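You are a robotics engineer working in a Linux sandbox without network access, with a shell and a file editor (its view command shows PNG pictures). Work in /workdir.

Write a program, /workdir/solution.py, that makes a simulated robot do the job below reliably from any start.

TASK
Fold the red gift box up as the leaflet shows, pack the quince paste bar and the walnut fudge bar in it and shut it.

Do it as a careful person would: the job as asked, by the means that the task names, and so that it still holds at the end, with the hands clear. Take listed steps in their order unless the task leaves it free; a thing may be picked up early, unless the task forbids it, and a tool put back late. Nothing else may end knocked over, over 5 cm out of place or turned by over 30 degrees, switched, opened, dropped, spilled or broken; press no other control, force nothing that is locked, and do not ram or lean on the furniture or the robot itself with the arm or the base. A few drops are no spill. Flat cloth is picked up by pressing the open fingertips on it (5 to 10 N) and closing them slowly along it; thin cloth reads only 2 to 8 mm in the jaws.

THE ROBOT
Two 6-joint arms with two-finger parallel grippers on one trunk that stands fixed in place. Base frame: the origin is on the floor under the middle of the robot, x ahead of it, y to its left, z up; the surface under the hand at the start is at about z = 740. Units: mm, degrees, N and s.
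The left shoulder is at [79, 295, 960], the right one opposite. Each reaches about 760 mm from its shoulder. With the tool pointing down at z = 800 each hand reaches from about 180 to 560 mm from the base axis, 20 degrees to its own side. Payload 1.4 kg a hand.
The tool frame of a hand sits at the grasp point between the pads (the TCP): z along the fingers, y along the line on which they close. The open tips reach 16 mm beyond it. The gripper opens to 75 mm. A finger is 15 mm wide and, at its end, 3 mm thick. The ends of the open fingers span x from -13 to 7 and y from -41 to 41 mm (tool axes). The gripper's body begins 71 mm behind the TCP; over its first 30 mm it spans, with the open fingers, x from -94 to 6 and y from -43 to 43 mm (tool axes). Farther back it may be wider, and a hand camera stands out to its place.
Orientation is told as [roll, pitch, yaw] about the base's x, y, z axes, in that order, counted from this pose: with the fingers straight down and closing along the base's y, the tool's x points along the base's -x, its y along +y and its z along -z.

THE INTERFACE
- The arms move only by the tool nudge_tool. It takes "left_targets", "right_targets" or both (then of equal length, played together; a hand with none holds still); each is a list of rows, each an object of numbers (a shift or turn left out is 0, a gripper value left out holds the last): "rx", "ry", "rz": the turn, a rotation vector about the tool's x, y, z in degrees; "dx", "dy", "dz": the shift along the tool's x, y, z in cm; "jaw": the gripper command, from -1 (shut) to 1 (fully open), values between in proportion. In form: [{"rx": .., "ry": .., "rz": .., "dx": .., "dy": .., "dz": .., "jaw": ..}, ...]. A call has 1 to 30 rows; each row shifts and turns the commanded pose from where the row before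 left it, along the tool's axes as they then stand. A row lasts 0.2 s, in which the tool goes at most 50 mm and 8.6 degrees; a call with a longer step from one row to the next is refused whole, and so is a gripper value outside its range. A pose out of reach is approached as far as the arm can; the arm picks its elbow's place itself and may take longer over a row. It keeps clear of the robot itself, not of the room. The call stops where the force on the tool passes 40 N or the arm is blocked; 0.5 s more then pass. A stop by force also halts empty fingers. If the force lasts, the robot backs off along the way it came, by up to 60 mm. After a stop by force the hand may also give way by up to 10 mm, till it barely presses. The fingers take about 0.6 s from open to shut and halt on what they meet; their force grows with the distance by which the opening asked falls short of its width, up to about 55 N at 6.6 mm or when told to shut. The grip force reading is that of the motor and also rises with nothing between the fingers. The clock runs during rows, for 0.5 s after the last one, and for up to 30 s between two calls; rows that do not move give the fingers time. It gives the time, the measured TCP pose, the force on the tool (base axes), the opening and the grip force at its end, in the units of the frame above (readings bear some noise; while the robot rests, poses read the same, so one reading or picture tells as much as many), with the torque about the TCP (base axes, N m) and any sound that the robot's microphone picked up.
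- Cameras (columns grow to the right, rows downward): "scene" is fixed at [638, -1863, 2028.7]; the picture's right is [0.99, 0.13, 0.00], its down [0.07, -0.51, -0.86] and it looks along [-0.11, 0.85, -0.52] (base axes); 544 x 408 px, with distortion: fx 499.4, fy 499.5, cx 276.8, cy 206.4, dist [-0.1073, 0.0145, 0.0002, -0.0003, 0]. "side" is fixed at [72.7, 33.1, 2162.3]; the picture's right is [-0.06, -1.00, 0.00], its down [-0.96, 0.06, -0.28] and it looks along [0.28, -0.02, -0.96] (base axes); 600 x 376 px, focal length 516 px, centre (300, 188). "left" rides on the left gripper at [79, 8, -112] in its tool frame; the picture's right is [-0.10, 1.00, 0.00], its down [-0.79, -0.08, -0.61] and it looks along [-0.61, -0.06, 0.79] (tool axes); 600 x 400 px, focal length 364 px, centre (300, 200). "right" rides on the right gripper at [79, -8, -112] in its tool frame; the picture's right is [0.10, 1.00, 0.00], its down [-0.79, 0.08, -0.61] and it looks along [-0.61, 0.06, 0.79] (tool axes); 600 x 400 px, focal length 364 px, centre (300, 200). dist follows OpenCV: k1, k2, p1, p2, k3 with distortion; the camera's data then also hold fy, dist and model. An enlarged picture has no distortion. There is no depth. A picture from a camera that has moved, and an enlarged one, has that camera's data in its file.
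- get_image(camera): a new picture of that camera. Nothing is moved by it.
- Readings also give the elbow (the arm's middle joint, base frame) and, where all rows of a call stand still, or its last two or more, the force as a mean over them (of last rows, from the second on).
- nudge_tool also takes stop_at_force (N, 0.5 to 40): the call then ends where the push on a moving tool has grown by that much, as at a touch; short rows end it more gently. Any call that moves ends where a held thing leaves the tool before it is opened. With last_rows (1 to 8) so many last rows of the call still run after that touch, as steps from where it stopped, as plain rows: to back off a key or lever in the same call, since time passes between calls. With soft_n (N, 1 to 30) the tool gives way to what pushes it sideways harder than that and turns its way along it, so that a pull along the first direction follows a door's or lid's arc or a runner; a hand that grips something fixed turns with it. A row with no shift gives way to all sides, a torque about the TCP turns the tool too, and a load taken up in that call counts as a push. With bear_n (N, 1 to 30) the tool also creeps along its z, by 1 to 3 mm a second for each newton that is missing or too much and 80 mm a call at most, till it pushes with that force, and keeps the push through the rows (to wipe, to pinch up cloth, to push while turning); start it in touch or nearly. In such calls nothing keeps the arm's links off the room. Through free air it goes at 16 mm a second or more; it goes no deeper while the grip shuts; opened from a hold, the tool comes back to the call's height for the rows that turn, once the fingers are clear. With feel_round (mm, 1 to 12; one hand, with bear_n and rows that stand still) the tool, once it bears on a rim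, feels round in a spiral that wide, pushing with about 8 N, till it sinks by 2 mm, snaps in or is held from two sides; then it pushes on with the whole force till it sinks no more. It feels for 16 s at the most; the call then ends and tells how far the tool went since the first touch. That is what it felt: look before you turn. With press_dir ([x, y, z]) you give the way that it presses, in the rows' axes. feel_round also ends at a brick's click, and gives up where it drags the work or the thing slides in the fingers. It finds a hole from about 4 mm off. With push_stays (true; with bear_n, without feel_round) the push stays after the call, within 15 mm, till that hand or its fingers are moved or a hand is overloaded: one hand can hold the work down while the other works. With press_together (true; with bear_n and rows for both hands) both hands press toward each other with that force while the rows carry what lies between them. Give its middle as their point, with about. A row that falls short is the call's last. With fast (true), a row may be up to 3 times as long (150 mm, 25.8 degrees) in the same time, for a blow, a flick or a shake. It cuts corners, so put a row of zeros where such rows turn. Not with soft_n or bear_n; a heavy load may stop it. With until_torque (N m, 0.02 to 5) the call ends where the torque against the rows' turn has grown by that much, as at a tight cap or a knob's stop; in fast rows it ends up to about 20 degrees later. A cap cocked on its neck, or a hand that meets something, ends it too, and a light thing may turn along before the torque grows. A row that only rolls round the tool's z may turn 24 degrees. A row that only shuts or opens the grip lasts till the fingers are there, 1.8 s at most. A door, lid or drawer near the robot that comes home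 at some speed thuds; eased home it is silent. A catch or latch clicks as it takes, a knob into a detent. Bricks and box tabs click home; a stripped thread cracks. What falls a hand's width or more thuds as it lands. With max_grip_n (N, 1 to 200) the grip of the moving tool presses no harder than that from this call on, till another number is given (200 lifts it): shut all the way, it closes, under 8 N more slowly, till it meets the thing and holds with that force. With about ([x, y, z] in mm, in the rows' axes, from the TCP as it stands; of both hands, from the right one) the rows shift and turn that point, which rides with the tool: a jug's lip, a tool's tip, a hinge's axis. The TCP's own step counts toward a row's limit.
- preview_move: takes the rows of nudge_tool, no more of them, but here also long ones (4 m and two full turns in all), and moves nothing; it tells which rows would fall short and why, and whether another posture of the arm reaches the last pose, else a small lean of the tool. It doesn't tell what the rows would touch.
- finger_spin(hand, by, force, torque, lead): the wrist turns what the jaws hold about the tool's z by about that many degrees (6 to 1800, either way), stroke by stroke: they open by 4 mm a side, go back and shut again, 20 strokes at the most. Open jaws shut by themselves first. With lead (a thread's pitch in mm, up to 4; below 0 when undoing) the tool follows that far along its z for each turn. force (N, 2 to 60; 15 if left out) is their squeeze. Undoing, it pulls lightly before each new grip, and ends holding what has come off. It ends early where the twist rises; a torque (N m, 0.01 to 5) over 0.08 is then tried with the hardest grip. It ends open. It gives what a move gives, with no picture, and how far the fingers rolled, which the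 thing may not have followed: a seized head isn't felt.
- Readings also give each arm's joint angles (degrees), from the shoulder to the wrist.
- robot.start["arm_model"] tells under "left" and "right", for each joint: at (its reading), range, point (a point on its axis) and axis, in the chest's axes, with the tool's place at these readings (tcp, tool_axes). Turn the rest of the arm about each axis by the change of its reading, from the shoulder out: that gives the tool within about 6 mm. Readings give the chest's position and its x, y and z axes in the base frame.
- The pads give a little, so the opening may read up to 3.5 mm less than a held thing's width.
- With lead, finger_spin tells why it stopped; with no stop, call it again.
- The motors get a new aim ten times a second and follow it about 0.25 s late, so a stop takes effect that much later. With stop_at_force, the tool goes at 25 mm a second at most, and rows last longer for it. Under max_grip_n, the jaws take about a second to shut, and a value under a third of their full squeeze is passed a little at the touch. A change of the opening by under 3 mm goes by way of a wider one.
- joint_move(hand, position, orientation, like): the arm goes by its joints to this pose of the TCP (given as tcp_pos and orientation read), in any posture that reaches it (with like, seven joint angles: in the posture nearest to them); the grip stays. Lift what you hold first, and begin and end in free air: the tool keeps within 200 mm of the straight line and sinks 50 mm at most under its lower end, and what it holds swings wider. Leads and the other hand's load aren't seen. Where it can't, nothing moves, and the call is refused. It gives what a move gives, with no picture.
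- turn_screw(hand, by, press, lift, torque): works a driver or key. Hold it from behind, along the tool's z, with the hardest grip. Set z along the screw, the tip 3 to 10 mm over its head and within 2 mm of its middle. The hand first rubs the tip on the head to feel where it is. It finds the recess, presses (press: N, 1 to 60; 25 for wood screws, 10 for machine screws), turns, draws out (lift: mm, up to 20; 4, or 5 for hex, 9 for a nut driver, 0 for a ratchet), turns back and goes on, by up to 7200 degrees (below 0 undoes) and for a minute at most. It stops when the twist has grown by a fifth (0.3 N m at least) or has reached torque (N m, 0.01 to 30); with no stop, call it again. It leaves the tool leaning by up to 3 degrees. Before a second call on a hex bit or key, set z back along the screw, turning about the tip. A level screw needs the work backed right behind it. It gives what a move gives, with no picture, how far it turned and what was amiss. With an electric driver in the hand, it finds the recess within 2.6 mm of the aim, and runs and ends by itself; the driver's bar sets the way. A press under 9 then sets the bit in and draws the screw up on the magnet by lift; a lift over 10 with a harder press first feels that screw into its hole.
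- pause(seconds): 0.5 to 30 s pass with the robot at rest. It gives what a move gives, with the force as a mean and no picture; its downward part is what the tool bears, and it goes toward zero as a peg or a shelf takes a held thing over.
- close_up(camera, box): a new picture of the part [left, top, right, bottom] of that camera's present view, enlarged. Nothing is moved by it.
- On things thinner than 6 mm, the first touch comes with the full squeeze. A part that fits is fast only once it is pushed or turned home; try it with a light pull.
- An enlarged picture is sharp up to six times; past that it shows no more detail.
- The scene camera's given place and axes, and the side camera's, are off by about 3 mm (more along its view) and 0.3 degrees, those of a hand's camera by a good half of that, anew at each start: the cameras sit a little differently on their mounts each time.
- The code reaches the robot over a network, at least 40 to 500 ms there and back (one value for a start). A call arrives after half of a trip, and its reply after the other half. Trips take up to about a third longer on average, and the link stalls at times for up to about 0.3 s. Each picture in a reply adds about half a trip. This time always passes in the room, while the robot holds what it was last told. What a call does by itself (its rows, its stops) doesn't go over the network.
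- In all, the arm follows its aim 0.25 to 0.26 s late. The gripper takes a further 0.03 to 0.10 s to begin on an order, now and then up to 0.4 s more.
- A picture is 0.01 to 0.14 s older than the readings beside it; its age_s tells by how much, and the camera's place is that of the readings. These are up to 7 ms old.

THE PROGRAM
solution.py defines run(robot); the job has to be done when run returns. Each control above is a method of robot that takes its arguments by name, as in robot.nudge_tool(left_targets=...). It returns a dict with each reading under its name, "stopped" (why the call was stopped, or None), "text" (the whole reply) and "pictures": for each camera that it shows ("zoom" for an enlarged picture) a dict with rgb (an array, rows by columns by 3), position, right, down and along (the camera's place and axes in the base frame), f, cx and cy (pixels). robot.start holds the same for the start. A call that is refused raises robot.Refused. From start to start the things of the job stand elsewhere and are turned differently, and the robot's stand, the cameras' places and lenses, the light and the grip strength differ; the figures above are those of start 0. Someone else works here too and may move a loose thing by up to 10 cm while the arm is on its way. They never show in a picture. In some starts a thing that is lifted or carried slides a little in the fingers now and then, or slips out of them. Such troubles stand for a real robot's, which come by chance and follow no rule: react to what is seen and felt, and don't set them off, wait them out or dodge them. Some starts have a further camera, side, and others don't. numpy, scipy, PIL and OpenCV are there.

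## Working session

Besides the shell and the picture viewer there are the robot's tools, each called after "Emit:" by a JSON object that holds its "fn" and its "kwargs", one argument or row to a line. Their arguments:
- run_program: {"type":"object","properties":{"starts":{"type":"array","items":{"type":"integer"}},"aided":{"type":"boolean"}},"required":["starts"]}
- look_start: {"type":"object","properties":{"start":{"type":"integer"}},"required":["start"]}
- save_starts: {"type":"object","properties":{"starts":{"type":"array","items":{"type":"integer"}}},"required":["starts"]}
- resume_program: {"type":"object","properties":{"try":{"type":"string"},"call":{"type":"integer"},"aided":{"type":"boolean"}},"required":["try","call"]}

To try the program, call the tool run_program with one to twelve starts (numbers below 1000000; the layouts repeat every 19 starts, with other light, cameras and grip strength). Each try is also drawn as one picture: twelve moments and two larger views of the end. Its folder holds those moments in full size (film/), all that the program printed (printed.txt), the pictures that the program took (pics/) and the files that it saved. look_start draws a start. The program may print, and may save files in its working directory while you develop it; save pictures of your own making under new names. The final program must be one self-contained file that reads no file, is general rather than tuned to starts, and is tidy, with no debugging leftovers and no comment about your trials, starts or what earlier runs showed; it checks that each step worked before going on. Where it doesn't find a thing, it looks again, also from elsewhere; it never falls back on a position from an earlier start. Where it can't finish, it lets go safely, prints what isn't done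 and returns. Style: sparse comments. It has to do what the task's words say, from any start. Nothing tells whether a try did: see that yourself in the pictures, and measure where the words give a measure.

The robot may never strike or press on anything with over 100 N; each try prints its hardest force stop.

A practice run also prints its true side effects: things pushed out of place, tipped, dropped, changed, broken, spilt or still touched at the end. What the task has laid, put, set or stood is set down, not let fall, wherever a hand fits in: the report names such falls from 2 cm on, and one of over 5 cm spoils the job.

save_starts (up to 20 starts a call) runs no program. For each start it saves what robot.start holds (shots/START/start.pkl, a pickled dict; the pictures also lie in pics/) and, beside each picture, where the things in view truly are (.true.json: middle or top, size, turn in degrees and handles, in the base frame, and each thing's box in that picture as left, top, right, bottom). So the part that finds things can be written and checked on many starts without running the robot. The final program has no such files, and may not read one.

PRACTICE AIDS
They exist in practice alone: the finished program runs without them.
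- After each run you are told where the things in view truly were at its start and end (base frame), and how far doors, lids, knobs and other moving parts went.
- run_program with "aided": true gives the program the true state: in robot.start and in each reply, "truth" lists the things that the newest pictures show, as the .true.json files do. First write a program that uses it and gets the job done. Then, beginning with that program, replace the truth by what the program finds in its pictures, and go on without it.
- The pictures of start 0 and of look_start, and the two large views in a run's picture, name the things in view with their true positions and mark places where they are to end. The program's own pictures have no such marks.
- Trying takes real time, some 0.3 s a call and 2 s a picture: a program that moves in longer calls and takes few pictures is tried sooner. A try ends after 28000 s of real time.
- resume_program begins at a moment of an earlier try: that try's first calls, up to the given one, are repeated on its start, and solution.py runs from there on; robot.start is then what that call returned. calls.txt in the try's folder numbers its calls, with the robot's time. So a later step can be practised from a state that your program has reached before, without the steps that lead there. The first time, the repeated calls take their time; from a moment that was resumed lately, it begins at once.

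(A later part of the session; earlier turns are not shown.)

```bash
cd /workdir; cat dev/kin.py dev/boxm.py dev/vis.py
```

```text
import re
from contextlib import contextmanager, suppress
from copy import copy
from functools import cached_property, partial
from itertools import chain, product

import numpy as np
import cv2
from scipy.ndimage import map_coordinates
from scipy.optimize import least_squares
from scipy.spatial.transform import Rotation

DOWN = np.diag([-1.0, 1.0, -1.0])
REAL = [0, 1, 3, 4, 5, 6]


def vec(*a):
    return np.array(a, float)


def unit(v):
    v = np.asarray(v, float)
    return v / np.linalg.norm(v)


def expm(w):
    return cv2.Rodrigues(np.asarray(w, float))[0]


def logm(R):
    return Rotation.from_matrix(R).as_rotvec()


def turn(axis, deg):
    return expm(unit(axis) * np.radians(deg))


def from_rpy(rpy):
    return Rotation.from_euler('xyz', rpy, degrees=True).as_matrix() @ DOWN


def to_rpy(R):
    return Rotation.from_matrix(R @ DOWN).as_euler('xyz', degrees=True)


class Chain:
    """Kinematics of one arm in the base frame; joint angles in radians."""

    def __init__(self, model, chest):
        self.q0 = np.radians(np.array(model['at'])[REAL])
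        self.lo, self.hi = np.radians(np.array(model['range'])[REAL]).T
        self.points = np.array(model['point'])[REAL] + chest
        self.axes = [unit(a) for a in np.array(model['axis'])[REAL]]
        self.tcp = np.array(model['tcp']) + chest
        self.tool = Rotation.from_matrix(np.array(model['tool_axes']).T).as_matrix()

    def fk(self, q):
        R, t = np.eye(3), np.zeros(3)
        axes, points = [], []
        for a, c, d in zip(self.axes, self.points, q - self.q0):
            axes.append(R @ a)
            points.append(R @ c + t)
            E = expm(a * d)
            R, t = R @ E, t + R @ (c - E @ c)
        p = R @ self.tcp + t
        axes, points = np.array(axes), np.array(points)
        J = np.hstack([np.cross(axes, p - points), axes]).T
        return p, R @ self.tool, J, points

    def ik(self, p, R, q, clip=True):
        q = np.array(q, float)
        w = vec(1, 1, 1, 200, 200, 200)
        for _ in range(40):
            p1, R1, J, _ = self.fk(q)
            e = np.r_[p - p1, logm(R @ R1.T)] * w
            if np.linalg.norm(e) < 0.01:
                break
            J = J * w[:, None]
            dq = np.linalg.solve(J.T @ J + 25 * np.eye(6), J.T @ e)
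            q += dq * min(1, 0.5 / np.abs(dq).max())
            if clip:
                q = np.clip(q, self.lo, self.hi)
        return q, np.linalg.norm(e)


# The blank, in its own frame: u to the right, v towards the lid, w up from the table.
TABLE = 740.0
CARD = 2.6


def mirrored(half):
    return half + [(-u, v) for u, v in half[::-1]]


def blank_panels():
    """name: (parent, point on the crease, direction of the crease, outline)"""
    ear = [(84.9, 57.2), (131.6, 57.4), (135.3, 61.2), (135.3, 101.5), (110.3, 115.5), (84.9, 117.3)]
    wing = [(76.6, 122.5), (87.6, 124), (99.3, 129.5), (111, 138.8), (122.6, 151.8), (133.6, 167.1),
            (133.6, 198.1), (76.6, 217.9)]
    panels = {
        'base': (None, (0, 0), (1, 0), mirrored([(88.3, -54.1), (88.3, 54.1)])),
        'front': ('base', (0, -54.1), (-1, 0), mirrored(
            [(4, -109), (9.3, -112.8), (11, -119.2), (86, -119.2), (86, -54.1)])),
        'back': ('base', (0, 54.1), (1, 0), mirrored([(86, 54.1), (86, 120)])),
        'lid': ('back', (0, 118.8), (1, 0), mirrored([(77.8, 118.8), (77.8, 225.1)])),
        'tuck': ('lid', (0, 223.9), (1, 0), mirrored(
            [(72.8, 223.9), (72.8, 261), (71.1, 269.6), (66.2, 276.9), (58.9, 281.8), (50.3, 283.5)])),
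    }
    for s, n in ((1, 'R'), (-1, 'L')):
        for name, parent, at, outline in (
                ('fear', 'front', 84.9, [(u, -v) for u, v in ear[::-1]]),
                ('bear', 'back', 84.9, ear),
                ('wing', 'lid', 76.6, wing),
                ('outer', 'base', 88.3, [(88.3, -54.3), (99, -55.5), (154.6, -55.5), (154.6, 55.5), (99, 55.5), (88.3, 54.3)]),
                ('top', 'outer' + n, 153.4, [(153.4, -51.5), (160, -51.5), (160, 51.5), (153.4, 51.5)]),
                ('inner', 'top' + n, 160.0, [(160, -51.5), (223.7, -48.3), (223.7, 48.3), (160, 51.5)])):
            panels[name + n] = (parent, (s * at, 0), (0, -s), [(s * u, v) for u, v in outline[::s]])
    return panels


PANELS = blank_panels()
CREASES = list(PANELS)[1:]


def panel_poses(folds):
    """Turn and shift of each panel from the flat blank, for fold angles in degrees."""
    poses = {}
    for name, (parent, at, axis, _) in PANELS.items():
        R, t = poses[parent] if parent else (np.eye(3), np.zeros(3))
        angle = folds.get(name, 0)
        if angle:
            c, E = vec(*at, CARD / 2), turn((*axis, 0), angle)
            R, t = R @ E, t + R @ (c - E @ c)
        poses[name] = R, t
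    return poses


def blank_chart():
    """The number of the panel at each square millimetre of the flat blank."""
    chart = np.full((600, 600), -1)
    for i, panel in enumerate(PANELS.values()):
        chart[cv2.fillPoly(np.zeros(chart.shape, np.uint8), [np.int32(np.round(panel[3])) + 300], 1) > 0] = i
    return chart


def panel_at(points):
    u, v = np.moveaxis(np.clip(points[..., :2] + 300.5, 0, 599).astype(int), -1, 0)
    return CHART[v, u]


def rim_samples(step=4.0):
    """Points round each panel at half the card's thickness: the point, the outward normal, the panel, whether it is a cut."""
    names, rows = list(PANELS), []
    for i, (name, (parent, _, _, outline)) in enumerate(PANELS.items()):
        for a, b in zip(outline, outline[1:] + outline[:1]):
            a, b = vec(*a, CARD / 2), vec(*b, CARD / 2)
            count, out = int(round(np.linalg.norm(b - a) / step)), np.cross(unit(b - a), (0, 0, 1))
            for p in (a + (b - a) * (k + 0.5) / count for k in range(count)):
                j = panel_at(p + 2 * out)
                rows.append((p, out, i, j < 0 or (names[j] != parent and PANELS[names[j]][0] != name)))
    return map(np.array, zip(*rows))


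CHART = blank_chart()
RIM, RIM_OUT, RIM_PANEL, RIM_CUT = rim_samples()
CORNERS = [np.array([(u, v, w) for u, v in panel[3] for w in (0, CARD)]) for panel in PANELS.values()]


class Box:
    """Where a thing lies on the table and, for the box, how far each crease is folded."""

    def __init__(self, x, y, yaw, **folds):
        self.state = dict(x=x, y=y, yaw=yaw, **folds)
        self.R, self.t = turn((0, 0, 1), yaw), vec(x, y, TABLE)

    def __getitem__(self, name):
        return self.state.get(name, 0.0)

    def but(self, **changes):
        return Box(**{**self.state, **changes})

    def at(self, u, v, w=0.0):
        return self.R @ vec(u, v, w) + self.t

    def local(self, p):
        return (p - self.t) @ self.R

    @cached_property
    def panels(self):
        return {name: (self.R @ R, self.R @ t + self.t) for name, (R, t) in panel_poses(self.state).items()}

    @cached_property
    def stacked(self):
        return tuple(map(np.array, zip(*self.panels.values())))

    def on_rim(self, points, which=slice(None)):
        """Takes points beside the rim's samples from the flat blank into the base frame."""
        R, t = (a[RIM_PANEL[which]] for a in self.stacked)
        return np.einsum('nij,nj->ni', R, points) + t


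class View:
    """A picture without distortion and its camera's pose."""

    def __init__(self, picture):
        self.f, self.c = picture['f'], vec(picture['cx'], picture['cy'])
        self.rgb = picture['rgb']
        if 'dist' in picture:
            K = np.array([[self.f, 0, self.c[0] - 0.5], [0, picture['fy'], self.c[1] - 0.5], [0, 0, 1]])
            self.rgb = cv2.undistort(self.rgb, K, np.array(picture['dist'], float))
        self.p = vec(*picture['position'])
        self.R = Rotation.from_matrix(np.c_[picture['right'], picture['down'], picture['along']]).as_matrix()
        self.smooth = cv2.GaussianBlur(self.rgb.astype(np.float32), (0, 0), 0.8)
        r, g, b = np.moveaxis(self.smooth, 2, 0)
        self.excess = r - np.maximum(g, b)
        self.red = self.excess / (r + 15)
        self.kraft = cv2.morphologyEx((g - b) / (r + 20), cv2.MORPH_TOPHAT, np.ones((7, 7)))
        self.slope = np.gradient(np.log(r + 15))[::-1]
        self.cover([])

    def cover(self, solids):
        """Marks where these convex solids hide the table."""
        solids = [solid for solid in solids if ((solid - self.p) @ self.R[:, 2]).min() > 15]
        self.hidden = cv2.dilate(self.outline(solids), np.ones((9, 9)))
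        self.evidence = np.where(self.red > 0.42, 1, self.hidden - np.float32(1)).astype(np.float32)

    @cached_property
    def wrapper(self):
        """How deep an orange or brown each pixel is, beside the table's colour; 0 if it is neither."""
        r, g, b = np.moveaxis(self.smooth / (np.median(self.smooth[(self.hidden == 0) & (self.red < 0.42)], axis=0) + 1), 2, 0)
        depth = (r - b) / (r + 0.1)
        return depth * ((depth > 0.2) & (g - b > 0.27 * (r - b)) & (g > 0.38 * r) & (self.hidden == 0))

    def project(self, X, shift=None):
        p, R = self.p, self.R
        if shift is not None:
            p, R = p + shift[:3], expm(np.radians(shift[3:])) @ R
        d = (X - p) @ R
        return self.f * d[..., :2] / np.maximum(d[..., 2:], 5.0) + self.c

    def sample(self, image, x, outside=np.nan):
        return map_coordinates(image, [x[..., 1] - 0.5, x[..., 0] - 0.5], order=1, cval=outside)

    def outline(self, solids, shift=None):
        mask = np.zeros(self.red.shape, np.uint8)
        for solid in solids:
            corners = np.int32(np.clip(self.project(solid, shift) - 0.5, -2e4, 2e4) * 8)
            cv2.fillConvexPoly(mask, cv2.convexHull(corners), 1, shift=3)
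        return mask

    def silhouette(self, box, shift=None):
        return self.outline([corners @ R.T + t for corners, R, t in zip(CORNERS, *box.stacked)], shift)

    def rims(self, box, shift):
        """The rim's samples in sight: their numbers, pixels and outward normals, and whether a cut shows its brown core there."""
        P, (R, t) = box.on_rim(RIM), box.stacked
        eye = (self.p - t)[:, None] @ R
        ray = (P - t[:, None]) @ R - eye
        s = (CARD / 2 - eye[..., 2]) / (ray[..., 2] + 1e-9)
        behind = (panel_at(eye + s[..., None] * ray) == np.arange(len(R))[:, None]) & (s > 0) & (s < 0.99)
        x = self.project(P, shift)
        i = np.flatnonzero(~behind.any(0) & (self.sample(self.hidden, x, 1) == 0))
        out, ahead = (box.on_rim(RIM[i] + d, i) for d in (RIM_OUT[i], np.cross(RIM_OUT[i], (0, 0, 1))))
        n = (self.project(ahead, shift) - x[i])[:, ::-1] * (-1, 1)
        n *= (np.sign(((self.project(out, shift) - x[i]) * n).sum(1)) / (np.linalg.norm(n, axis=1) + 1e-9))[:, None]
        facing = ((out - P[i]) * (self.p - P[i])).sum(1) / np.linalg.norm(self.p - P[i], axis=1)
        return i, x[i], n, RIM_CUT[i] & (facing > 0.4)

    def agreement(self, box, shift, edges):
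        """How well the box covers the red, and, if asked, how well its rims lie on edges; in square pixels."""
        score = float((self.evidence * self.silhouette(box, shift)).sum())
        if edges:
            _, x, n, core = self.rims(box, shift)
            line = x + vec(-2, 0, 2)[:, None, None] * n
            step = np.abs(sum(self.sample(slope, line, 0) * across for slope, across in zip(self.slope, n.T))).max(0)
            ridge = self.sample(self.kraft, line[:, core], 0).max(0)
            score += 10 * (np.minimum(step / 0.06, 1) - 0.4).sum() + 25 * (np.minimum(ridge / 0.09, 1) - 0.5).sum()
        return score

    def matches(self, box, shift, reach):
        """Pairs rim points with the nearest brown ridge or, on the outline, the nearest end of the red.

        Returns their numbers, points, normals and partners, and how many were sought."""
        i, x, n, core = self.rims(box, shift)
        up = self.project(box.on_rim(RIM[i] + vec(0, 0, CARD / 2), i), shift) - x
        face = np.sign((up * n).sum(1))[:, None]
        mask = self.silhouette(box, shift)
        border = np.all([self.sample(mask, x + face * up + d * n, 1) == 0 for d in (2.5, 5)], 0)
        core &= reach < 10
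        steps = np.arange(-reach - 4, reach + 4.01, 0.5)
        line = x[:, None] + steps[:, None] * n[:, None]
        red, kraft, hidden = (self.sample(image, line, outside) for image, outside in ((self.red, np.nan), (self.kraft, 0), (self.hidden, 1)))
        ends = (red[:, 7:-8] > 0.42) & (red[:, 8:-7] <= 0.42) & (red[:, 15:] < 0.33) & (hidden[:, 15:] == 0)
        ridges = (kraft[:, 7:-8] > 0.05) & (kraft[:, 7:-8] >= kraft[:, 6:-9]) & (kraft[:, 7:-8] > kraft[:, 8:-7])
        core &= ridges.any(1) | ~border
        hits = np.where(core[:, None], ridges, ends & border[:, None])
        j = np.flatnonzero(hits.any(1))
        k = np.where(hits[j], np.abs(steps[7:-8]), 1e9).argmin(1) + 7
        window = steps[k, None] + np.arange(-2, 3.1, 0.5)
        fall = np.maximum(-np.diff(self.sample(self.excess, x[j, None] + window[..., None] * n[j, None], 0)), 1e-6) ** 2
        offset = np.where(core[j], steps[k], (fall * (window[:, 1:] - 0.25)).sum(1) / fall.sum(1))
        P = RIM[i] + face * ~core[:, None] * vec(0, 0, CARD / 2)
        return i[j], P[j], n[j], x[j] + offset[:, None] * n[j], (core | border).sum()


def climb(score, thing, step, finest, turning):
    """Slides and turns a thing, in ever finer steps, to where it scores best."""
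    best = score(thing)
    while step > finest:
        tries = [thing.but(**{name: thing[name] + s * step * k}) for name, k in (('x', 1), ('y', 1), ('yaw', turning)) for s in (1, -1)]
        scores = [score(other) for other in tries]
        if max(scores) > best:
            best, thing = max(scores), tries[np.argmax(scores)]
        else:
            step /= 2
    return thing, best


class Fit:
    """The box as some views show it, and the small shifts of their cameras."""

    def __init__(self, views, box):
        self.views, self.box, self.shifts = views, box, np.zeros((len(views), 6))
        self.close, self.share = 0, 0.0

    def score(self, box, edges=True):
        return sum(view.agreement(box, shift, edges) for view, shift in zip(self.views, self.shifts))

    def scan(self, name, angles):
        """Takes the crease's best angle; it has to be clearly better to be far from the present one."""
        now = self.box[name]
        self.box = max((self.box.but(**{name: angle}) for angle in [now, *angles]),
                       key=lambda box: self.score(box) - min(120, 6 * abs(box[name] - now)))

    def refine(self, free, slack, reaches):
        """Fits the `free` values (name: spread) and each camera's pose (spread `slack`) to the edges."""
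        start, names = self.box, list(free)
        spread = np.r_[list(free.values()), np.repeat(np.array(slack * len(self.views), float), 3)]
        x = np.r_[np.zeros(len(names)), self.shifts.ravel()] / spread

        def unpack(x):
            x = x * spread
            return start.but(**{n: start[n] + d for n, d in zip(names, x)}), x[len(names):].reshape(-1, 6)

        def errors(x):
            box, shifts = unpack(x)
            return np.concatenate([((view.project(box.on_rim(P, i), shift) - to) * n).sum(1)
                                   for view, shift, (i, P, n, to, _) in zip(self.views, shifts, found)])
        for reach in reaches:
            found = [view.matches(self.box, shift, reach) for view, shift in zip(self.views, self.shifts)]
            for _ in range(3):
                e = errors(x)
                J = np.array([errors(x + d) - e for d in np.eye(len(x)) * 1e-4]).T * 1e4
                w = 0.3 / (max(reach / 5, 0.7) ** 2 + e ** 2)
                x = x - np.linalg.solve(J.T @ (J * w[:, None]) + np.eye(len(x)), J.T @ (w * e) + x)
            self.box, self.shifts = unpack(x)
        self.close = (np.abs(errors(x)) < 1.5).sum()
        self.share = self.close / max(sum(match[-1] for match in found), 60)


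SIDE_STATES = (0, 0, 0), (43, 5, 5), (51, 54, 59), (90, 52, 63), (90, 80, 100)


def follow_box(views, box, names):
    """Finds the box near its expected state; the named creases may have any angle."""
    starts = [box]
    for n in 'LR':
        if 'inner' + n in names:
            starts = [box.but(**dict(zip(('outer' + n, 'top' + n, 'inner' + n), state))) for state in SIDE_STATES]
    fits = [Fit(views, start) for start in starts]
    place = {'x': 20, 'y': 20, 'yaw': 10}
    for fit in fits:
        fit.box = climb(lambda box: fit.score(box, False), fit.box, 24, 2, 0.5)[0]
        fit.refine(place, (1.5, 0.3), (8, 5))
    fit = max(fits, key=lambda fit: fit.score(fit.box))
    for offset in 0, 2:
        for name in names:
            if 'inner' not in name:
                fit.scan(name, np.arange(-20, 125, 4) + offset)
        fit.refine({**place, **{name: 6 if name in names else 1.5 for name in CREASES}}, (1.5, 0.3), (8, 5, 3))
        if fit.share > 0.8:
            break
    return fit


def hunt_box(views, box):
    """The box's rough place when it is far from where it was."""
    fit = Fit(views, box)
    starts = [box.but(x=box['x'] + dx, y=box['y'] + dy, yaw=box['yaw'] + by)
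              for dx, dy, by in product((-100, 0, 100), (-130, 0, 130), (-45, 0, 45))]
    return max((climb(lambda box: fit.score(box, False), start, 32, 5, 0.5) for start in starts), key=lambda result: result[1])[0]


def table_grid(around, span, step, height):
    x, y = np.meshgrid(*[np.arange(-span, span + 1, step)] * 2)
    return np.dstack([around[0] + x, around[1] + y, np.full_like(x, TABLE + height)])


def search_blank(views):
    """The flat blank's rough place, by template, and the share of it that shows red."""
    grid = table_grid((600, 0), 680, 4.0, CARD)
    seen = [view.sample(view.evidence, view.project(grid), 0) for view in views]
    score = np.float32(np.max(seen, 0) + 0.3 * np.minimum(np.min(seen, 0), 0) * (np.max(seen, 0) <= 0))
    best = 0.0, None
    for yaw in range(-180, 180, 5):
        shape = np.zeros((161, 161), np.float32)
        for panel in PANELS.values():
            outline = np.array(panel[3]) @ turn((0, 0, 1), yaw)[:2, :2].T
            cv2.fillPoly(shape, [np.int32(np.round(outline / 4 + 80))], 1)
        kernel = 2 * shape - cv2.dilate(shape, np.ones((9, 9)))
        _, top, _, (i, j) = cv2.minMaxLoc(cv2.filter2D(score, -1, kernel, borderType=cv2.BORDER_CONSTANT))
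        top /= np.abs(kernel).sum()
        if top > best[0]:
            best = top, Box(*grid[j, i, :2], yaw)
    return best[1], best[0]


BAR = np.array(list(product((-45, 45), (-26, 26), (0, 19))), float)


def match_bars(views, around, span, height):
    """How well a wrapper round a label fits each spot at that height; the spots, the scores and the yaws."""
    grid = table_grid(around, span + 60, 3.0, height)
    seen = np.mean([view.sample(cv2.blur(np.float32(2.0 * (view.wrapper > 0) - 1 + view.hidden), (3, 3)), view.project(grid), 0) for view in views], 0)
    scores = []
    for yaw in range(0, 180, 12):
        u, v, _ = np.abs(np.moveaxis(table_grid((0, 0), 75, 3.0, 0) @ turn(UP, yaw), 2, 0))
        label, top, near, far = ((u < a) & (v < b) for a, b in ((25, 14), (44, 25), (52, 33), (64, 45)))
        parts = (top & ((u > 32) | (v > 20)), 0.5), (label, -0.2), (far & ~near, -0.3)
        kernel = np.float32(sum(part * weight / part.sum() for part, weight in parts))
        scores.append(cv2.filter2D(np.float32(seen), -1, kernel, borderType=cv2.BORDER_CONSTANT))
    return grid, np.max(scores, 0), 12 * np.argmax(scores, 0)


def fit_bar(view, bar):
    """Slides and turns a bar till it covers the wrapper near it best. Returns it and how well they overlap."""
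    def overlap(bar):
        mask = view.outline([BAR @ bar.R.T + bar.t]) > view.hidden
        return (mask & region).sum() / ((mask | region).sum() + 1)
    for margin in 1.3, 1.12:
        part = view.outline([BAR * (margin, margin, 1) @ bar.R.T + bar.t]) * view.wrapper
        # A bright wrapper tints its own shadow.
        part = cv2.morphologyEx(np.uint8(part > 0.55 * (part ** 2).sum() / (part.sum() + 1)), cv2.MORPH_OPEN, np.ones((2, 2)))
        if not part.any():
            return bar, 0.0
        region = cv2.fillConvexPoly(part, cv2.convexHull(cv2.findNonZero(part)), 1) > view.hidden
        bar, score = climb(overlap, bar, 4, 0.4, 1.0)
    return bar, score


def search_bars(view, around, span):
    """The bars on the table within `span` of a point, the clearest first, each with its wrapper's shade."""
    grid, scores, yaws = match_bars([view], around, span, 19)
    found = []
    while scores.max() > 0.55 and len(found) < 4:
        _, _, _, (i, j) = cv2.minMaxLoc(scores)
        bar, overlap = fit_bar(view, Box(*grid[j, i, :2], yaws[j, i]))
        if overlap > 0.8:
            face, label = (view.outline([BAR[1::2] * (k, k, 1) @ bar.R.T + bar.t]) > 0 for k in (1, 0.5))
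            found.append(bar.but(shade=np.median(view.smooth[face & (view.wrapper > 0), 0]) / np.percentile(view.smooth[label, 0], 75)))
        cv2.circle(scores, (i, j), 25, 0, -1)
    return found


def count_bars(views, box):
    """The number of bars in the box, by the height at which both views agree on the top one."""
    scores = [match_bars(views, box.t, 0, CARD + 19 * n)[1].max() for n in (1, 2)]
    return int(np.argmax([0.4] + scores))
```

```bash
cd /workdir; ls runs | tail -14; grep -n "bear[RL] [rl]\|bear[RL] off" runs/085_*/printed.txt | cut -c1-230; cat dev/t60.py; cat dev/fake.py; cat dev/dry.py
```

```text
083_start26
083_start27
083_start37
084_start20
084_start37
085_start22
085_start23
085_start24
085_start28
085_start30
085_start32
085_start34
085_start56
086_start22
runs/085_start22/printed.txt:81:bearR r 144 tip (44 59 31) err (1 -13 -7) F (1 -2 2) w0.1 | fearR=-13 fearL=-13 bearL=-13 bearR=24 front=86 back=80 lid=-4 box 420,-15,741 -91 0
runs/085_start22/printed.txt:82:bearR off r 145 tip (169 42 76) err (-1 1 3) F (0 0 -3) w0.1 | fearR=-13 fearL=-13 bearL=-13 bearR=21 front=86 back=80 box 420,-15,741 -91 0
runs/085_start22/printed.txt:86:bearR r 153 tip (37 53 27) err (5 -8 -3) F (1 -3 1) w0.2 | innerR=0.5 topR=0.7 fearR=87 fearL=-13 bearL=-1.2 bearR=129 front=76 back=15 box 419,-16,741 -93 0
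runs/085_start22/printed.txt:87:bearR off r 154 tip (166 46 76) err (-1 0 3) F (-1 -1 -3) w0.2 | innerR=0.5 topR=0.7 fearR=87 fearL=-13 bearL=-2.2 bearR=75 front=76 back=25 box 419,-16,741 -93 0
runs/085_start22/printed.txt:89:bearR r 159 tip (43 60 10) err (-1 8 15) F (1 -5 3) w0.0 | innerR=0.5 topR=0.7 fearR=87 fearL=-13 bearR=115 front=76 back=2.4 box 420,-16,741 -93 0
runs/085_start22/printed.txt:90:bearR off r 160 tip (165 69 76) err (0 1 3) F (0 0 -1) w0.0 | innerR=0.5 topR=0.7 fearR=87 fearL=-13 bearL=-0.9 bearR=74 front=76 back=11 box 421,-16,741 -93 0
runs/085_start22/printed.txt:92:bearR r 165 tip (42 60 7) err (1 12 17) F (2 -4 4) w0.0 | innerR=0.5 topR=0.7 fearR=87 fearL=-13 bearR=120 front=76 back=2.3 box 422,-16,741 -92 0
runs/085_start22/printed.txt:93:bearR off r 166 tip (167 73 75) err (0 -1 3) F (-1 0 -3) w0.0 | innerR=0.5 topR=0.7 fearR=87 fearL=-13 bearL=-0.8 bearR=71 front=76 back=10 box 423,-16,741 -92 0
runs/085_start22/printed.txt:95:bearR r 171 tip (42 61 10) err (2 12 14) F (2 -6 4) w0.0 | topR=0.7 fearR=87 fearL=-13 bearR=108 front=76 back=0.7 box 423,-16,741 -92 0
runs/085_start22/printed.txt:96:bearR off r 172 tip (167 72 76) err (-1 2 3) F (-2 1 -2) w0.0 | topR=0.7 fearR=87 fearL=-13 bearL=-0.7 bearR=65 front=76 back=9 box 424,-17,741 -92 0
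runs/085_start22/printed.txt:98:bearR r 177 tip (40 61 8) err (3 13 16) F (2 -5 4) w0.0 | topR=0.7 fearR=87 fearL=-13 bearR=89 front=76 box 425,-17,741 -92 0
runs/085_start22/printed.txt:99:bearR off r 178 tip (168 71 76) err (-1 1 3) F (-1 -1 -2) w0.0 | topR=0.6 fearR=87 fearL=-13 bearL=-0.6 bearR=67 front=76 back=8 box 425,-17,741 -91 0
runs/085_start22/printed.txt:102:bearR r 183 tip (47 62 8) err (-1 10 16) F (1 -5 4) w0.1 | topR=0.6 fearR=87 fearL=-12 bearR=74 front=76 box 427,-16,741 -90 0
runs/085_start22/printed.txt:103:bearR off r 184 tip (169 67 75) err (-1 3 4) F (-1 1 -2) w0.1 | topR=0.6 fearR=87 fearL=-12 bearL=-0.6 bearR=61 front=76 back=8 box 428,-16,741 -90 0
runs/085_start22/printed.txt:109:bearR r 189 tip (49 62 6) err (-3 10 18) F (2 -4 4) w0.1 | topR=0.6 fearR=87 fearL=-12 bearR=66 front=76 box 430,-16,741 -89 0
runs/085_start22/printed.txt:110:bearR off r 190 tip (171 69 76) err (-2 2 3) F (-1 -2 -2) w0.1 | topR=0.6 fearR=87 fearL=-12 bearL=-0.6 bearR=63 front=76 back=8 box 430,-16,741 -89 0
runs/085_start22/printed.txt:119:bearR r 195 tip (49 62 6) err (-2 10 18) F (2 -5 3) w0.0 | topR=0.6 fearR=87 fearL=-12 bearR=66 front=76 back=1.0 box 432,-15,741 -88 0
runs/085_start22/printed.txt:120:bearR off r 196 tip (171 70 76) err (-2 1 3) F (-1 -1 -3) w0.0 | topR=0.6 fearR=87 fearL=-12 bearL=-0.6 bearR=62 front=76 back=8 box 432,-15,741 -88 0
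runs/085_start23/printed.txt:59:bearR r 122 tip (48 51 28) err (0 -9 -4) F (2 -2 2) w0.3 | front=87 bearL=-13 fearR=-21 fearL=-21 back=66 bearR=152 box 418,-7,741 -91 0
runs/085_start23/printed.txt:60:bearR off r 123 tip (172 35 77) err (-1 2 1) F (0 1 -2) w0.3 | front=87 bearL=-13 fearR=-21 fearL=-21 back=68 bearR=89 box 418,-7,741 -91 0
runs/085_start23/printed.txt:68:bearL l 139 tip (-60 49 25) err (1 -5 -1) F (-2 -3 1) w0.1 | front=78 bearL=147 fearR=89 fearL=-21 back=60 bearR=89 box 418,-6,741 -91 0
runs/085_start23/printed.txt:69:bearL off l 140 tip (-183 35 74) err (1 2 5) F (0 1 -3) w0.1 | front=78 bearL=86 fearR=89 fearL=-21 back=67 bearR=89 box 418,-6,741 -91 0
runs/085_start24/printed.txt:71:bearR r 139 tip (60 50 25) err (-1 -6 -1) F (2 -3 3) w0.0 | fearL=-16 front=88 fearR=-16 bearL=-12 back=64 bearR=149 lid=-3 box 420,3,741 -89 0
runs/085_start24/printed.txt:72:bearR off r 140 tip (183 33 76) err (-2 4 3) F (-1 -1 -2) w0.0 | fearL=-16 front=88 fearR=-16 bearL=-12 back=67 bearR=87 box 420,3,741 -89 0
runs/085_start24/printed.txt:80:bearL l 156 tip (-51 55 25) err (2 -8 -1) F (-2 -3 3) w0.0 | fearL=-16 front=77 fearR=90 bearL=151 back=62 bearR=87 lid=-3 box 420,3,741 -89 0
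runs/085_start24/printed.txt:81:bearL off l 157 tip (-174 38 76) err (2 1 3) F (0 0 -2) w0.0 | fearL=-16 front=77 fearR=90 bearL=88 back=66 bearR=87 box 421,3,741 -89 0
runs/085_start32/printed.txt:70:bearR r 139 tip (56 36 25) err (1 -7 -1) F (3 -3 1) w0.2 | fearL=-13 bearL=-11 front=87 back=62 fearR=-13 bearR=152 box 437,4,741 -90 0
runs/085_start32/printed.txt:71:bearR off r 140 tip (179 22 78) err (0 1 1) F (-2 -2 -1) w0.2 | fearL=-13 bearL=-11 front=87 back=66 fearR=-13 bearR=89 box 437,4,741 -91 0
runs/085_start32/printed.txt:79:bearL l 156 tip (-55 41 24) err (4 -8 0) F (-2 -2 2) w0.0 | fearL=-13 bearL=156 wingL=0.6 front=77 back=64 fearR=89 bearR=89 box 437,4,741 -90 0
runs/085_start32/printed.txt:80:bearL off l 157 tip (-174 27 78) err (0 1 1) F (1 -2 -2) w0.0 | fearL=-13 bearL=91 wingL=0.6 front=77 back=67 fearR=89 bearR=89 box 437,4,741 -90 0
runs/085_start34/printed.txt:74:bearR r 150 tip (49 55 27) err (0 -7 -3) F (1 -3 3) w0.0 | front=88 fearR=-20 fearL=-20 topL=0.6 back=68 bearR=149 bearL=-14 wingR=0.8 lid=-4 box 417,-7,741 -90 0
runs/085_start34/printed.txt:75:bearR off r 151 tip (176 41 76) err (-4 2 3) F (0 0 -2) w0.0 | front=88 fearR=-20 fearL=-20 topL=0.6 back=69 bearR=87 bearL=-14 wingR=0.8 box 417,-7,741 -90 0
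runs/085_start34/printed.txt:83:bearL l 167 tip (-60 57 27) err (2 -8 -3) F (-2 -3 3) w0.1 | front=77 fearR=89 fearL=-20 topL=0.6 back=60 bearR=87 bearL=149 lid=-4 box 418,-7,741 -90 0
runs/085_start34/printed.txt:84:bearL off l 168 tip (-182 41 77) err (1 1 2) F (0 1 -2) w0.1 | front=77 fearR=89 fearL=-20 topL=0.6 back=67 bearR=87 bearL=87 box 418,-7,741 -90 0
runs/085_start56/printed.txt:68:bearR r 147 tip (42 45 24) err (0 -7 0) F (2 -2 2) w0.0 | fearR=-18 bearL=-9 front=88 back=59 lid=-0.5 bearR=148 fearL=-18 box 418,-10,741 -93 0
runs/085_start56/printed.txt:69:bearR off r 148 tip (167 35 75) err (-2 2 4) F (0 0 -3) w0.0 | fearR=-18 bearL=-9 front=88 back=65 bearR=87 fearL=-18 box 418,-10,741 -93 0
runs/085_start56/printed.txt:77:bearL l 164 tip (-70 43 24) err (4 -6 0) F (-3 -2 2) w0.0 | fearR=89 bearL=154 front=78 back=63 lid=-0.5 bearR=86 fearL=-18 box 418,-9,741 -93 0
runs/085_start56/printed.txt:78:bearL off l 165 tip (-189 24 77) err (1 1 2) F (0 0 -3) w0.0 | fearR=89 bearL=90 front=78 back=66 bearR=86 fearL=-18 box 419,-9,741 -93 0
import sys; sys.path.insert(0,'/workdir/dev')
import pickle,numpy as np
exec(open('dev/lib.py').read())
np.set_printoptions(precision=1,suppress=True,linewidth=170)
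run,n=sys.argv[1],int(sys.argv[2]); h=sys.argv[3]
L=pickle.load(open(f'runs/{run}/log.pkl','rb')); st=L[0][2]; a=Arm(h,st)
prev=L[n-1][2]; a.read(prev); print('start q',np.degrees(a.q))
# commanded pose: integrate all rows from the last joint_move
p=R=None
for k,(name,args,r) in enumerate(L[:n+1]):
    if name=='joint_move' and args['hand']==h: p,R=np.array(args['position']),from_rpy(args['orientation']); q=a.chain.q0
    if name=='nudge_tool':
        for row in args.get(h+'_targets',[]):
            p=p+R@np.array([row[x] for x in('dx','dy','dz')])*10; R=R@expm(np.radians([row[x] for x in('rx','ry','rz')])); q=a.chain.ik(p,R,q)[0]
            if k==n: print(np.degrees(q),(p+R@TIP).round())
a.read(L[n][2]); print('end q',np.degrees(a.q))
"""harness: job on the kinematic stand-in, without running anything"""
import sys,os,builtins
src=open('/workdir/dev/dry.py').read()
src=src[:src.index('ns["DRY"]=True')].replace("sys.argv[1]","START").replace("len(sys.argv)>2 or ","")
def make(start):
    g=dict(START=start); os.chdir('/workdir'); exec(src,g); ns=g['ns']; ns['DRY']=True; os.chdir('/tmp')
    out=[]; ns['print']=lambda *a: out.append(' '.join(map(str,a))) if str(a[0]).startswith(('==','Starting')) else None
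    class B:
        @staticmethod
        def print(*a): out.append(' '.join(map(str,a)))
    g['builtins']=B
    def job():
        J=ns['X'](ns['Logged'](g['Fake']())); J.box=J.real; J.names=[]
        for a in J.arms: J.rig.jump(a,ns['vec'](330,a.sign*300,930),ns['DOWN'])
        return J
    return ns,job,out
"""dry run of solution.py against a kinematic stand-in: prints reach warnings and clearances"""
import pickle,sys,numpy as np,builtins,os
ns={}; exec(open('solution.py').read(),ns); exec(open('dev/geo.py').read(),ns)
st=pickle.load(open(f'shots/{sys.argv[1]}/start.pkl','rb'))
import json,glob
st['truth']=[t for f in glob.glob(f'shots/{sys.argv[1]}/pics/*.true.json') for t in json.load(open(f))['things']]
def where():
    import traceback
    return '/'.join(f'{f.name}:{f.lineno}' if i==0 else f.name for i,f in enumerate([f for f in traceback.extract_stack() if f.filename=='<string>' and f.name not in('g','order','carry','play','<lambda>','achieve','move')][::-1][:2]))
class Fake:
    class Refused(Exception): pass
    def __init__(s):
        s.start=st; s.r={k:v for k,v in st.items() if k not in('pictures','truth')}; s.r['text']='heard: click, click'; s.t=0
        s.ch={h:ns['Chain'](st['arm_model'][h],np.array(st['chest position'])) for h in ('left','right')}
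        s.pose={h:(np.array(st[h+'_tcp_pos']),ns['from_rpy'](st[h+'_orientation'])) for h in s.ch}; s.q={h:s.ch[h].q0 for h in s.ch}
        s.arms={h:ns['Arm'](h,st) for h in s.ch}
        if ns['STATE']:
            import base64,zlib
            d=pickle.loads(zlib.decompress(base64.b64decode(ns['STATE'])))
            for h in s.ch: s.q[h]=d[h]['aim']; s.put(h,*d[h]['sent']); s.arms[h].cal=d[h]['cal']
    def put(s,h,p,R):
        s.pose[h]=p,R; s.q[h]=s.ch[h].ik(p,R,s.q[h])[0]; q=np.degrees(s.q[h])
        s.r.update({h+'_tcp_pos':list(p),h+'_orientation':list(ns['to_rpy'](R)),h+'_joint angles':list(np.insert(q,2,0))})
    def joint_move(s,hand,position,orientation,**k):
        s.put(hand,np.array(position),ns['from_rpy'](orientation)); return dict(s.r)
    def nudge_tool(s,left_targets=None,right_targets=None,**k):
        m=1e9; worst={}; s.bar={25:1,200:0}.get(k.get('max_grip_n'),getattr(s,'bar',0))
        for i in range(len(left_targets or right_targets)):
            for h,rows in (('left',left_targets),('right',right_targets)):
                if rows:
                    r=rows[i];p,R=s.pose[h]; s.r[h+'_width']=max(rows[i]['jaw']*37.5+37.5,51 if s.bar else 2.7); s.put(h,p+R@np.array([r.get(k,0) for k in('dx','dy','dz')])*10,R@ns['expm'](np.radians([r.get(k,0) for k in('rx','ry','rz')])))
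            for h,rows in (('left',left_targets),('right',right_targets)):
                if rows and 'JOB' in ns:
                    p,R=s.arms[h].true(s.q[h]); P,Lb=ns['cloud'](ns['Step'](p,R,tip=(0,0,0)),rows[i]['jaw'])
                    B=s.arms[h].balls(s.q[h])[-7:]; P=np.vstack([P[::2]]+[b[:3]+b[3]*ns['SPH'][::2] for b in B]); Lb=np.r_[Lb[::2],['arm']*(7*60)]
                    keep=(Lb!='tip')&(P[:,2]<1000); P,Lb=P[keep],Lb[keep]
                    if len(P) and not np.any(ns['JOB'].arms[h=='right'].push):
                      for name,(Rp,t) in ns['JOB'].box.panels.items():
                        near=abs((P-t)@Rp[:,2])<8
                        if near.any():
                            d=ns['panel_dist'](P[near],name,Rp,t)[0]; j=d.argmin()
                            if d[j]<4 and i>1: worst.setdefault((h[0],name,str(Lb[near][j])),i)
            a,b=[s.arms[h].balls(s.q[h]) for h in s.ch]; a[15:,3]+=12; b[15:,3]+=12; a[:15,3]-=4; b[:15,3]-=4
            m=min(m,(np.linalg.norm(a[:,None,:3]-b[None,:,:3],axis=2)-a[:,None,3]-b[None,:,3]).min()); s.t+=.2
        s.t+=.7
        if worst and os.environ.get('HIT'): builtins.print('call',ns['JOB'].robot.n,where(),'touch',' '.join('/'.join(k)+'@%d'%i for k,i in worst.items()))
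        if m<14: builtins.print('ARMS CLOSE',where(),round(m),np.round(s.pose['left'][0]),np.round(s.pose['right'][0]))
        return dict(s.r)
    def get_image(s,camera,**k): s.t+=.3; return dict(stopped=None,pictures={camera:st['pictures'][camera]})
    def close_up(s,camera,**k): s.t+=.3; return dict(stopped=None,pictures={'zoom':st['pictures'][camera]})
    def pause(s,seconds): s.t+=seconds; return dict(s.r)
ns['print']=lambda *a: builtins.print(*a) if (len(sys.argv)>2 or str(a[0]).startswith(('REACH','==','Starting'))) else None
ns['Arm'].pose=lambda s:s.true(s.aim)
ns["DRY"]=True; f=Fake(); os.chdir('/tmp'); ns['run'](f); print('sim time',f.t)
```

```bash
cd /workdir; sed -n '/MARK fold_right_ears_in/,$p' runs/085_start22/printed.txt | cut -c1-260 | head -40
```

```text
MARK fold_right_ears_in 137 t 304.7 real 585
glance 141 3 gain 5242 of 143790
pin l 142 tip (-39 -11 -4) err (-3 5 3) F (-2 -5 24) w0.0 | fearR=-13 fearL=-13 bearL=-13 front=86 back=72 lid=-5 box 420,-14,741 -91 0
== lean right 2 [ 528. -186.  810.]
bearR r 144 tip (44 59 31) err (1 -13 -7) F (1 -2 2) w0.1 | fearR=-13 fearL=-13 bearL=-13 bearR=24 front=86 back=80 lid=-4 box 420,-15,741 -91 0
bearR off r 145 tip (169 42 76) err (-1 1 3) F (0 0 -3) w0.1 | fearR=-13 fearL=-13 bearL=-13 bearR=21 front=86 back=80 box 420,-15,741 -91 0
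fearR r 147 tip (48 -26 21) err (4 7 2) F (0 3 -2) w0.1 | fearR=149 fearL=-13 bearL=-13 bearR=21 front=77 back=80 lid=-4 box 421,-15,741 -91 0
fearR off r 148 tip (170 -17 79) err (0 2 0) F (0 0 -2) w0.1 | fearR=87 fearL=-13 bearL=-13 bearR=21 front=77 back=80 lid=-4 box 421,-15,741 -91 0
see 150 sh 0.93/136 at 428 -5 -90 d 7 10 1.1 front=76(-0) back=80(+0) fearR=86(-1) bearR=20(-1)
bearR r 153 tip (37 53 27) err (5 -8 -3) F (1 -3 1) w0.2 | innerR=0.5 topR=0.7 fearR=87 fearL=-13 bearL=-1.2 bearR=129 front=76 back=15 box 419,-16,741 -93 0
bearR off r 154 tip (166 46 76) err (-1 0 3) F (-1 -1 -3) w0.2 | innerR=0.5 topR=0.7 fearR=87 fearL=-13 bearL=-2.2 bearR=75 front=76 back=25 box 419,-16,741 -93 0
see 156 sh 0.91/238 at 426 -7 -92 d 6 9 1.1 front=76(-0) back=26(+1) fearR=86(-1) bearR=74(-1)
bearR r 159 tip (43 60 10) err (-1 8 15) F (1 -5 3) w0.0 | innerR=0.5 topR=0.7 fearR=87 fearL=-13 bearR=115 front=76 back=2.4 box 420,-16,741 -93 0
bearR off r 160 tip (165 69 76) err (0 1 3) F (0 0 -1) w0.0 | innerR=0.5 topR=0.7 fearR=87 fearL=-13 bearL=-0.9 bearR=74 front=76 back=11 box 421,-16,741 -93 0
see 162 sh 0.86/234 at 428 -7 -92 d 7 9 1.4 front=76(-0) back=12(+1) fearR=86(-2) bearR=72(-1)
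bearR r 165 tip (42 60 7) err (1 12 17) F (2 -4 4) w0.0 | innerR=0.5 topR=0.7 fearR=87 fearL=-13 bearR=120 front=76 back=2.3 box 422,-16,741 -92 0
bearR off r 166 tip (167 73 75) err (0 -1 3) F (-1 0 -3) w0.0 | innerR=0.5 topR=0.7 fearR=87 fearL=-13 bearL=-0.8 bearR=71 front=76 back=10 box 423,-16,741 -92 0
see 168 sh 0.88/238 at 430 -7 -91 d 7 9 1.2 front=76(-0) back=11(+1) fearR=85(-2) bearR=69(-1)
bearR r 171 tip (42 61 10) err (2 12 14) F (2 -6 4) w0.0 | topR=0.7 fearR=87 fearL=-13 bearR=108 front=76 back=0.7 box 423,-16,741 -92 0
bearR off r 172 tip (167 72 76) err (-1 2 3) F (-2 1 -2) w0.0 | topR=0.7 fearR=87 fearL=-13 bearL=-0.7 bearR=65 front=76 back=9 box 424,-17,741 -92 0
see 174 sh 0.92/249 at 431 -8 -91 d 7 9 1.5 front=77(+0) back=9(+1) fearR=86(-1) bearR=64(-1)
bearR r 177 tip (40 61 8) err (3 13 16) F (2 -5 4) w0.0 | topR=0.7 fearR=87 fearL=-13 bearR=89 front=76 box 425,-17,741 -92 0
bearR off r 178 tip (168 71 76) err (-1 1 3) F (-1 -1 -2) w0.0 | topR=0.6 fearR=87 fearL=-13 bearL=-0.6 bearR=67 front=76 back=8 box 425,-17,741 -91 0
see 180 sh 0.93/250 at 432 -7 -90 d 7 10 1.2 front=76(-0) back=8(+0) fearR=85(-2) bearR=65(-1)
== lean right 2 [ 528. -191.  810.]
bearR r 183 tip (47 62 8) err (-1 10 16) F (1 -5 4) w0.1 | topR=0.6 fearR=87 fearL=-12 bearR=74 front=76 box 427,-16,741 -90 0
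bearR off r 184 tip (169 67 75) err (-1 3 4) F (-1 1 -2) w0.1 | topR=0.6 fearR=87 fearL=-12 bearL=-0.6 bearR=61 front=76 back=8 box 428,-16,741 -90 0
see 186 sh 0.88/239 at 436 -8 -88 d 8 8 1.6 front=76(-0) back=8(-0) fearR=86(-1) bearR=60(-1)
== lean right 2 [ 521. -189.  820.]
== lean right 4 [ 533. -190.  810.]
== lean right 2 [ 533. -175.  797.]
== lean right 2 [ 533. -160.  784.]
bearR r 189 tip (49 62 6) err (-3 10 18) F (2 -4 4) w0.1 | topR=0.6 fearR=87 fearL=-12 bearR=66 front=76 box 430,-16,741 -89 0
bearR off r 190 tip (171 69 76) err (-2 2 3) F (-1 -2 -2) w0.1 | topR=0.6 fearR=87 fearL=-12 bearL=-0.6 bearR=63 front=76 back=8 box 430,-16,741 -89 0
see 192 sh 0.92/251 at 437 -7 -87 d 7 9 1.8 front=76(-0) back=8(-0) fearR=86(-1) bearR=62(-1)
== lean right 2 [ 514. -187.  831.]
== lean right 4 [ 526. -187.  820.]
== lean right 6 [ 538. -187.  810.]
== lean right 6 [ 538. -172.  797.]
== lean right 4 [ 538. -157.  784.]
```

```bash
cd /workdir; cp -r dev /tmp/dev_ctx15a; cat dev/sub.py; cat dev/e37.py; cat dev/e30.py; cat pr.sh; cat dryall.sh
```

```text
def sub(f,a,b):
    f='/workdir/dev/'+f+'.py'; s=open(f).read(); assert s.count(a)==1,(f,a,s.count(a)); open(f,'w').write(s.replace(a,b))
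def between(f,a,z,b):
    f='/workdir/dev/'+f+'.py'; s=open(f).read(); assert s.count(a)==1,(f,a,s.count(a)); i=s.index(a); j=s.index(z,i) if z else len(s); open(f,'w').write(s[:i]+b+s[j:])
def go(robot):
    s=X(robot); side=1
    s.pin(side); W,arm,_=s.side_frame(side); name,sg='bearR',1
    def on(angle, force=0.0, speed=None):
        pitch = np.clip(angle * 0.35, 0, 42)
        E, t = s.box.but(**{name: angle}).panels[name]
        p = E @ vec(side * 123, sg * 72, -5) + t
        p[2] = TABLE + 18 + max(angle, 0) / 25
        return Step(p, W((0, 0, 0), hand(180, pitch, -48)).R, force * E[:, 2], -1, speed=speed)
    def back(step, by): return step.but(W.R @ vec(0, -0.75, 0.65) * by)
    first = on(min(s.box[name], 0)).but(W.R @ vec(25, 0, 0))
    s.names=['back']
    for st in [[back(first, 80).but(speed=200), first], [on(0, 1.5, 60)], [on(25, 2.5)], [on(50, 3.5)], [on(75, 3.5)], [on(100, 3.5)],[on(125, 3.5)], [on(152, 3.7)]]:
        s.rig.move({arm:st},100,rest=0); s.st(arm,'ear'); print('   believed',s.box.local(arm.point()).round(),'goal',s.box.local(st[-1].at).round())
        if not DRY: s.keep('ear',[s.rig.look(arm),s.rig.look(s.L)],['back'])
def go(robot):
    X(robot).work()
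# pr.sh N [drop-regex]: the first N lines of the last run's prints, shortened
cat $(ls -d runs/* | tail -1)/printed.txt | sed -E "s/ (${2:-zzz})=[-0-9.]+//g" | cut -c1-200 | head -${1:-50}
export OMP_NUM_THREADS=1 OPENBLAS_NUM_THREADS=1
echo ${@:-$(seq 0 18)} | tr ' ' '\n' | xargs -P2 -I{} sh -c 'echo "s{} $(python3 dev/dry.py {} 2>&1 | uniq | tail -4 | cut -c1-170)"'
```

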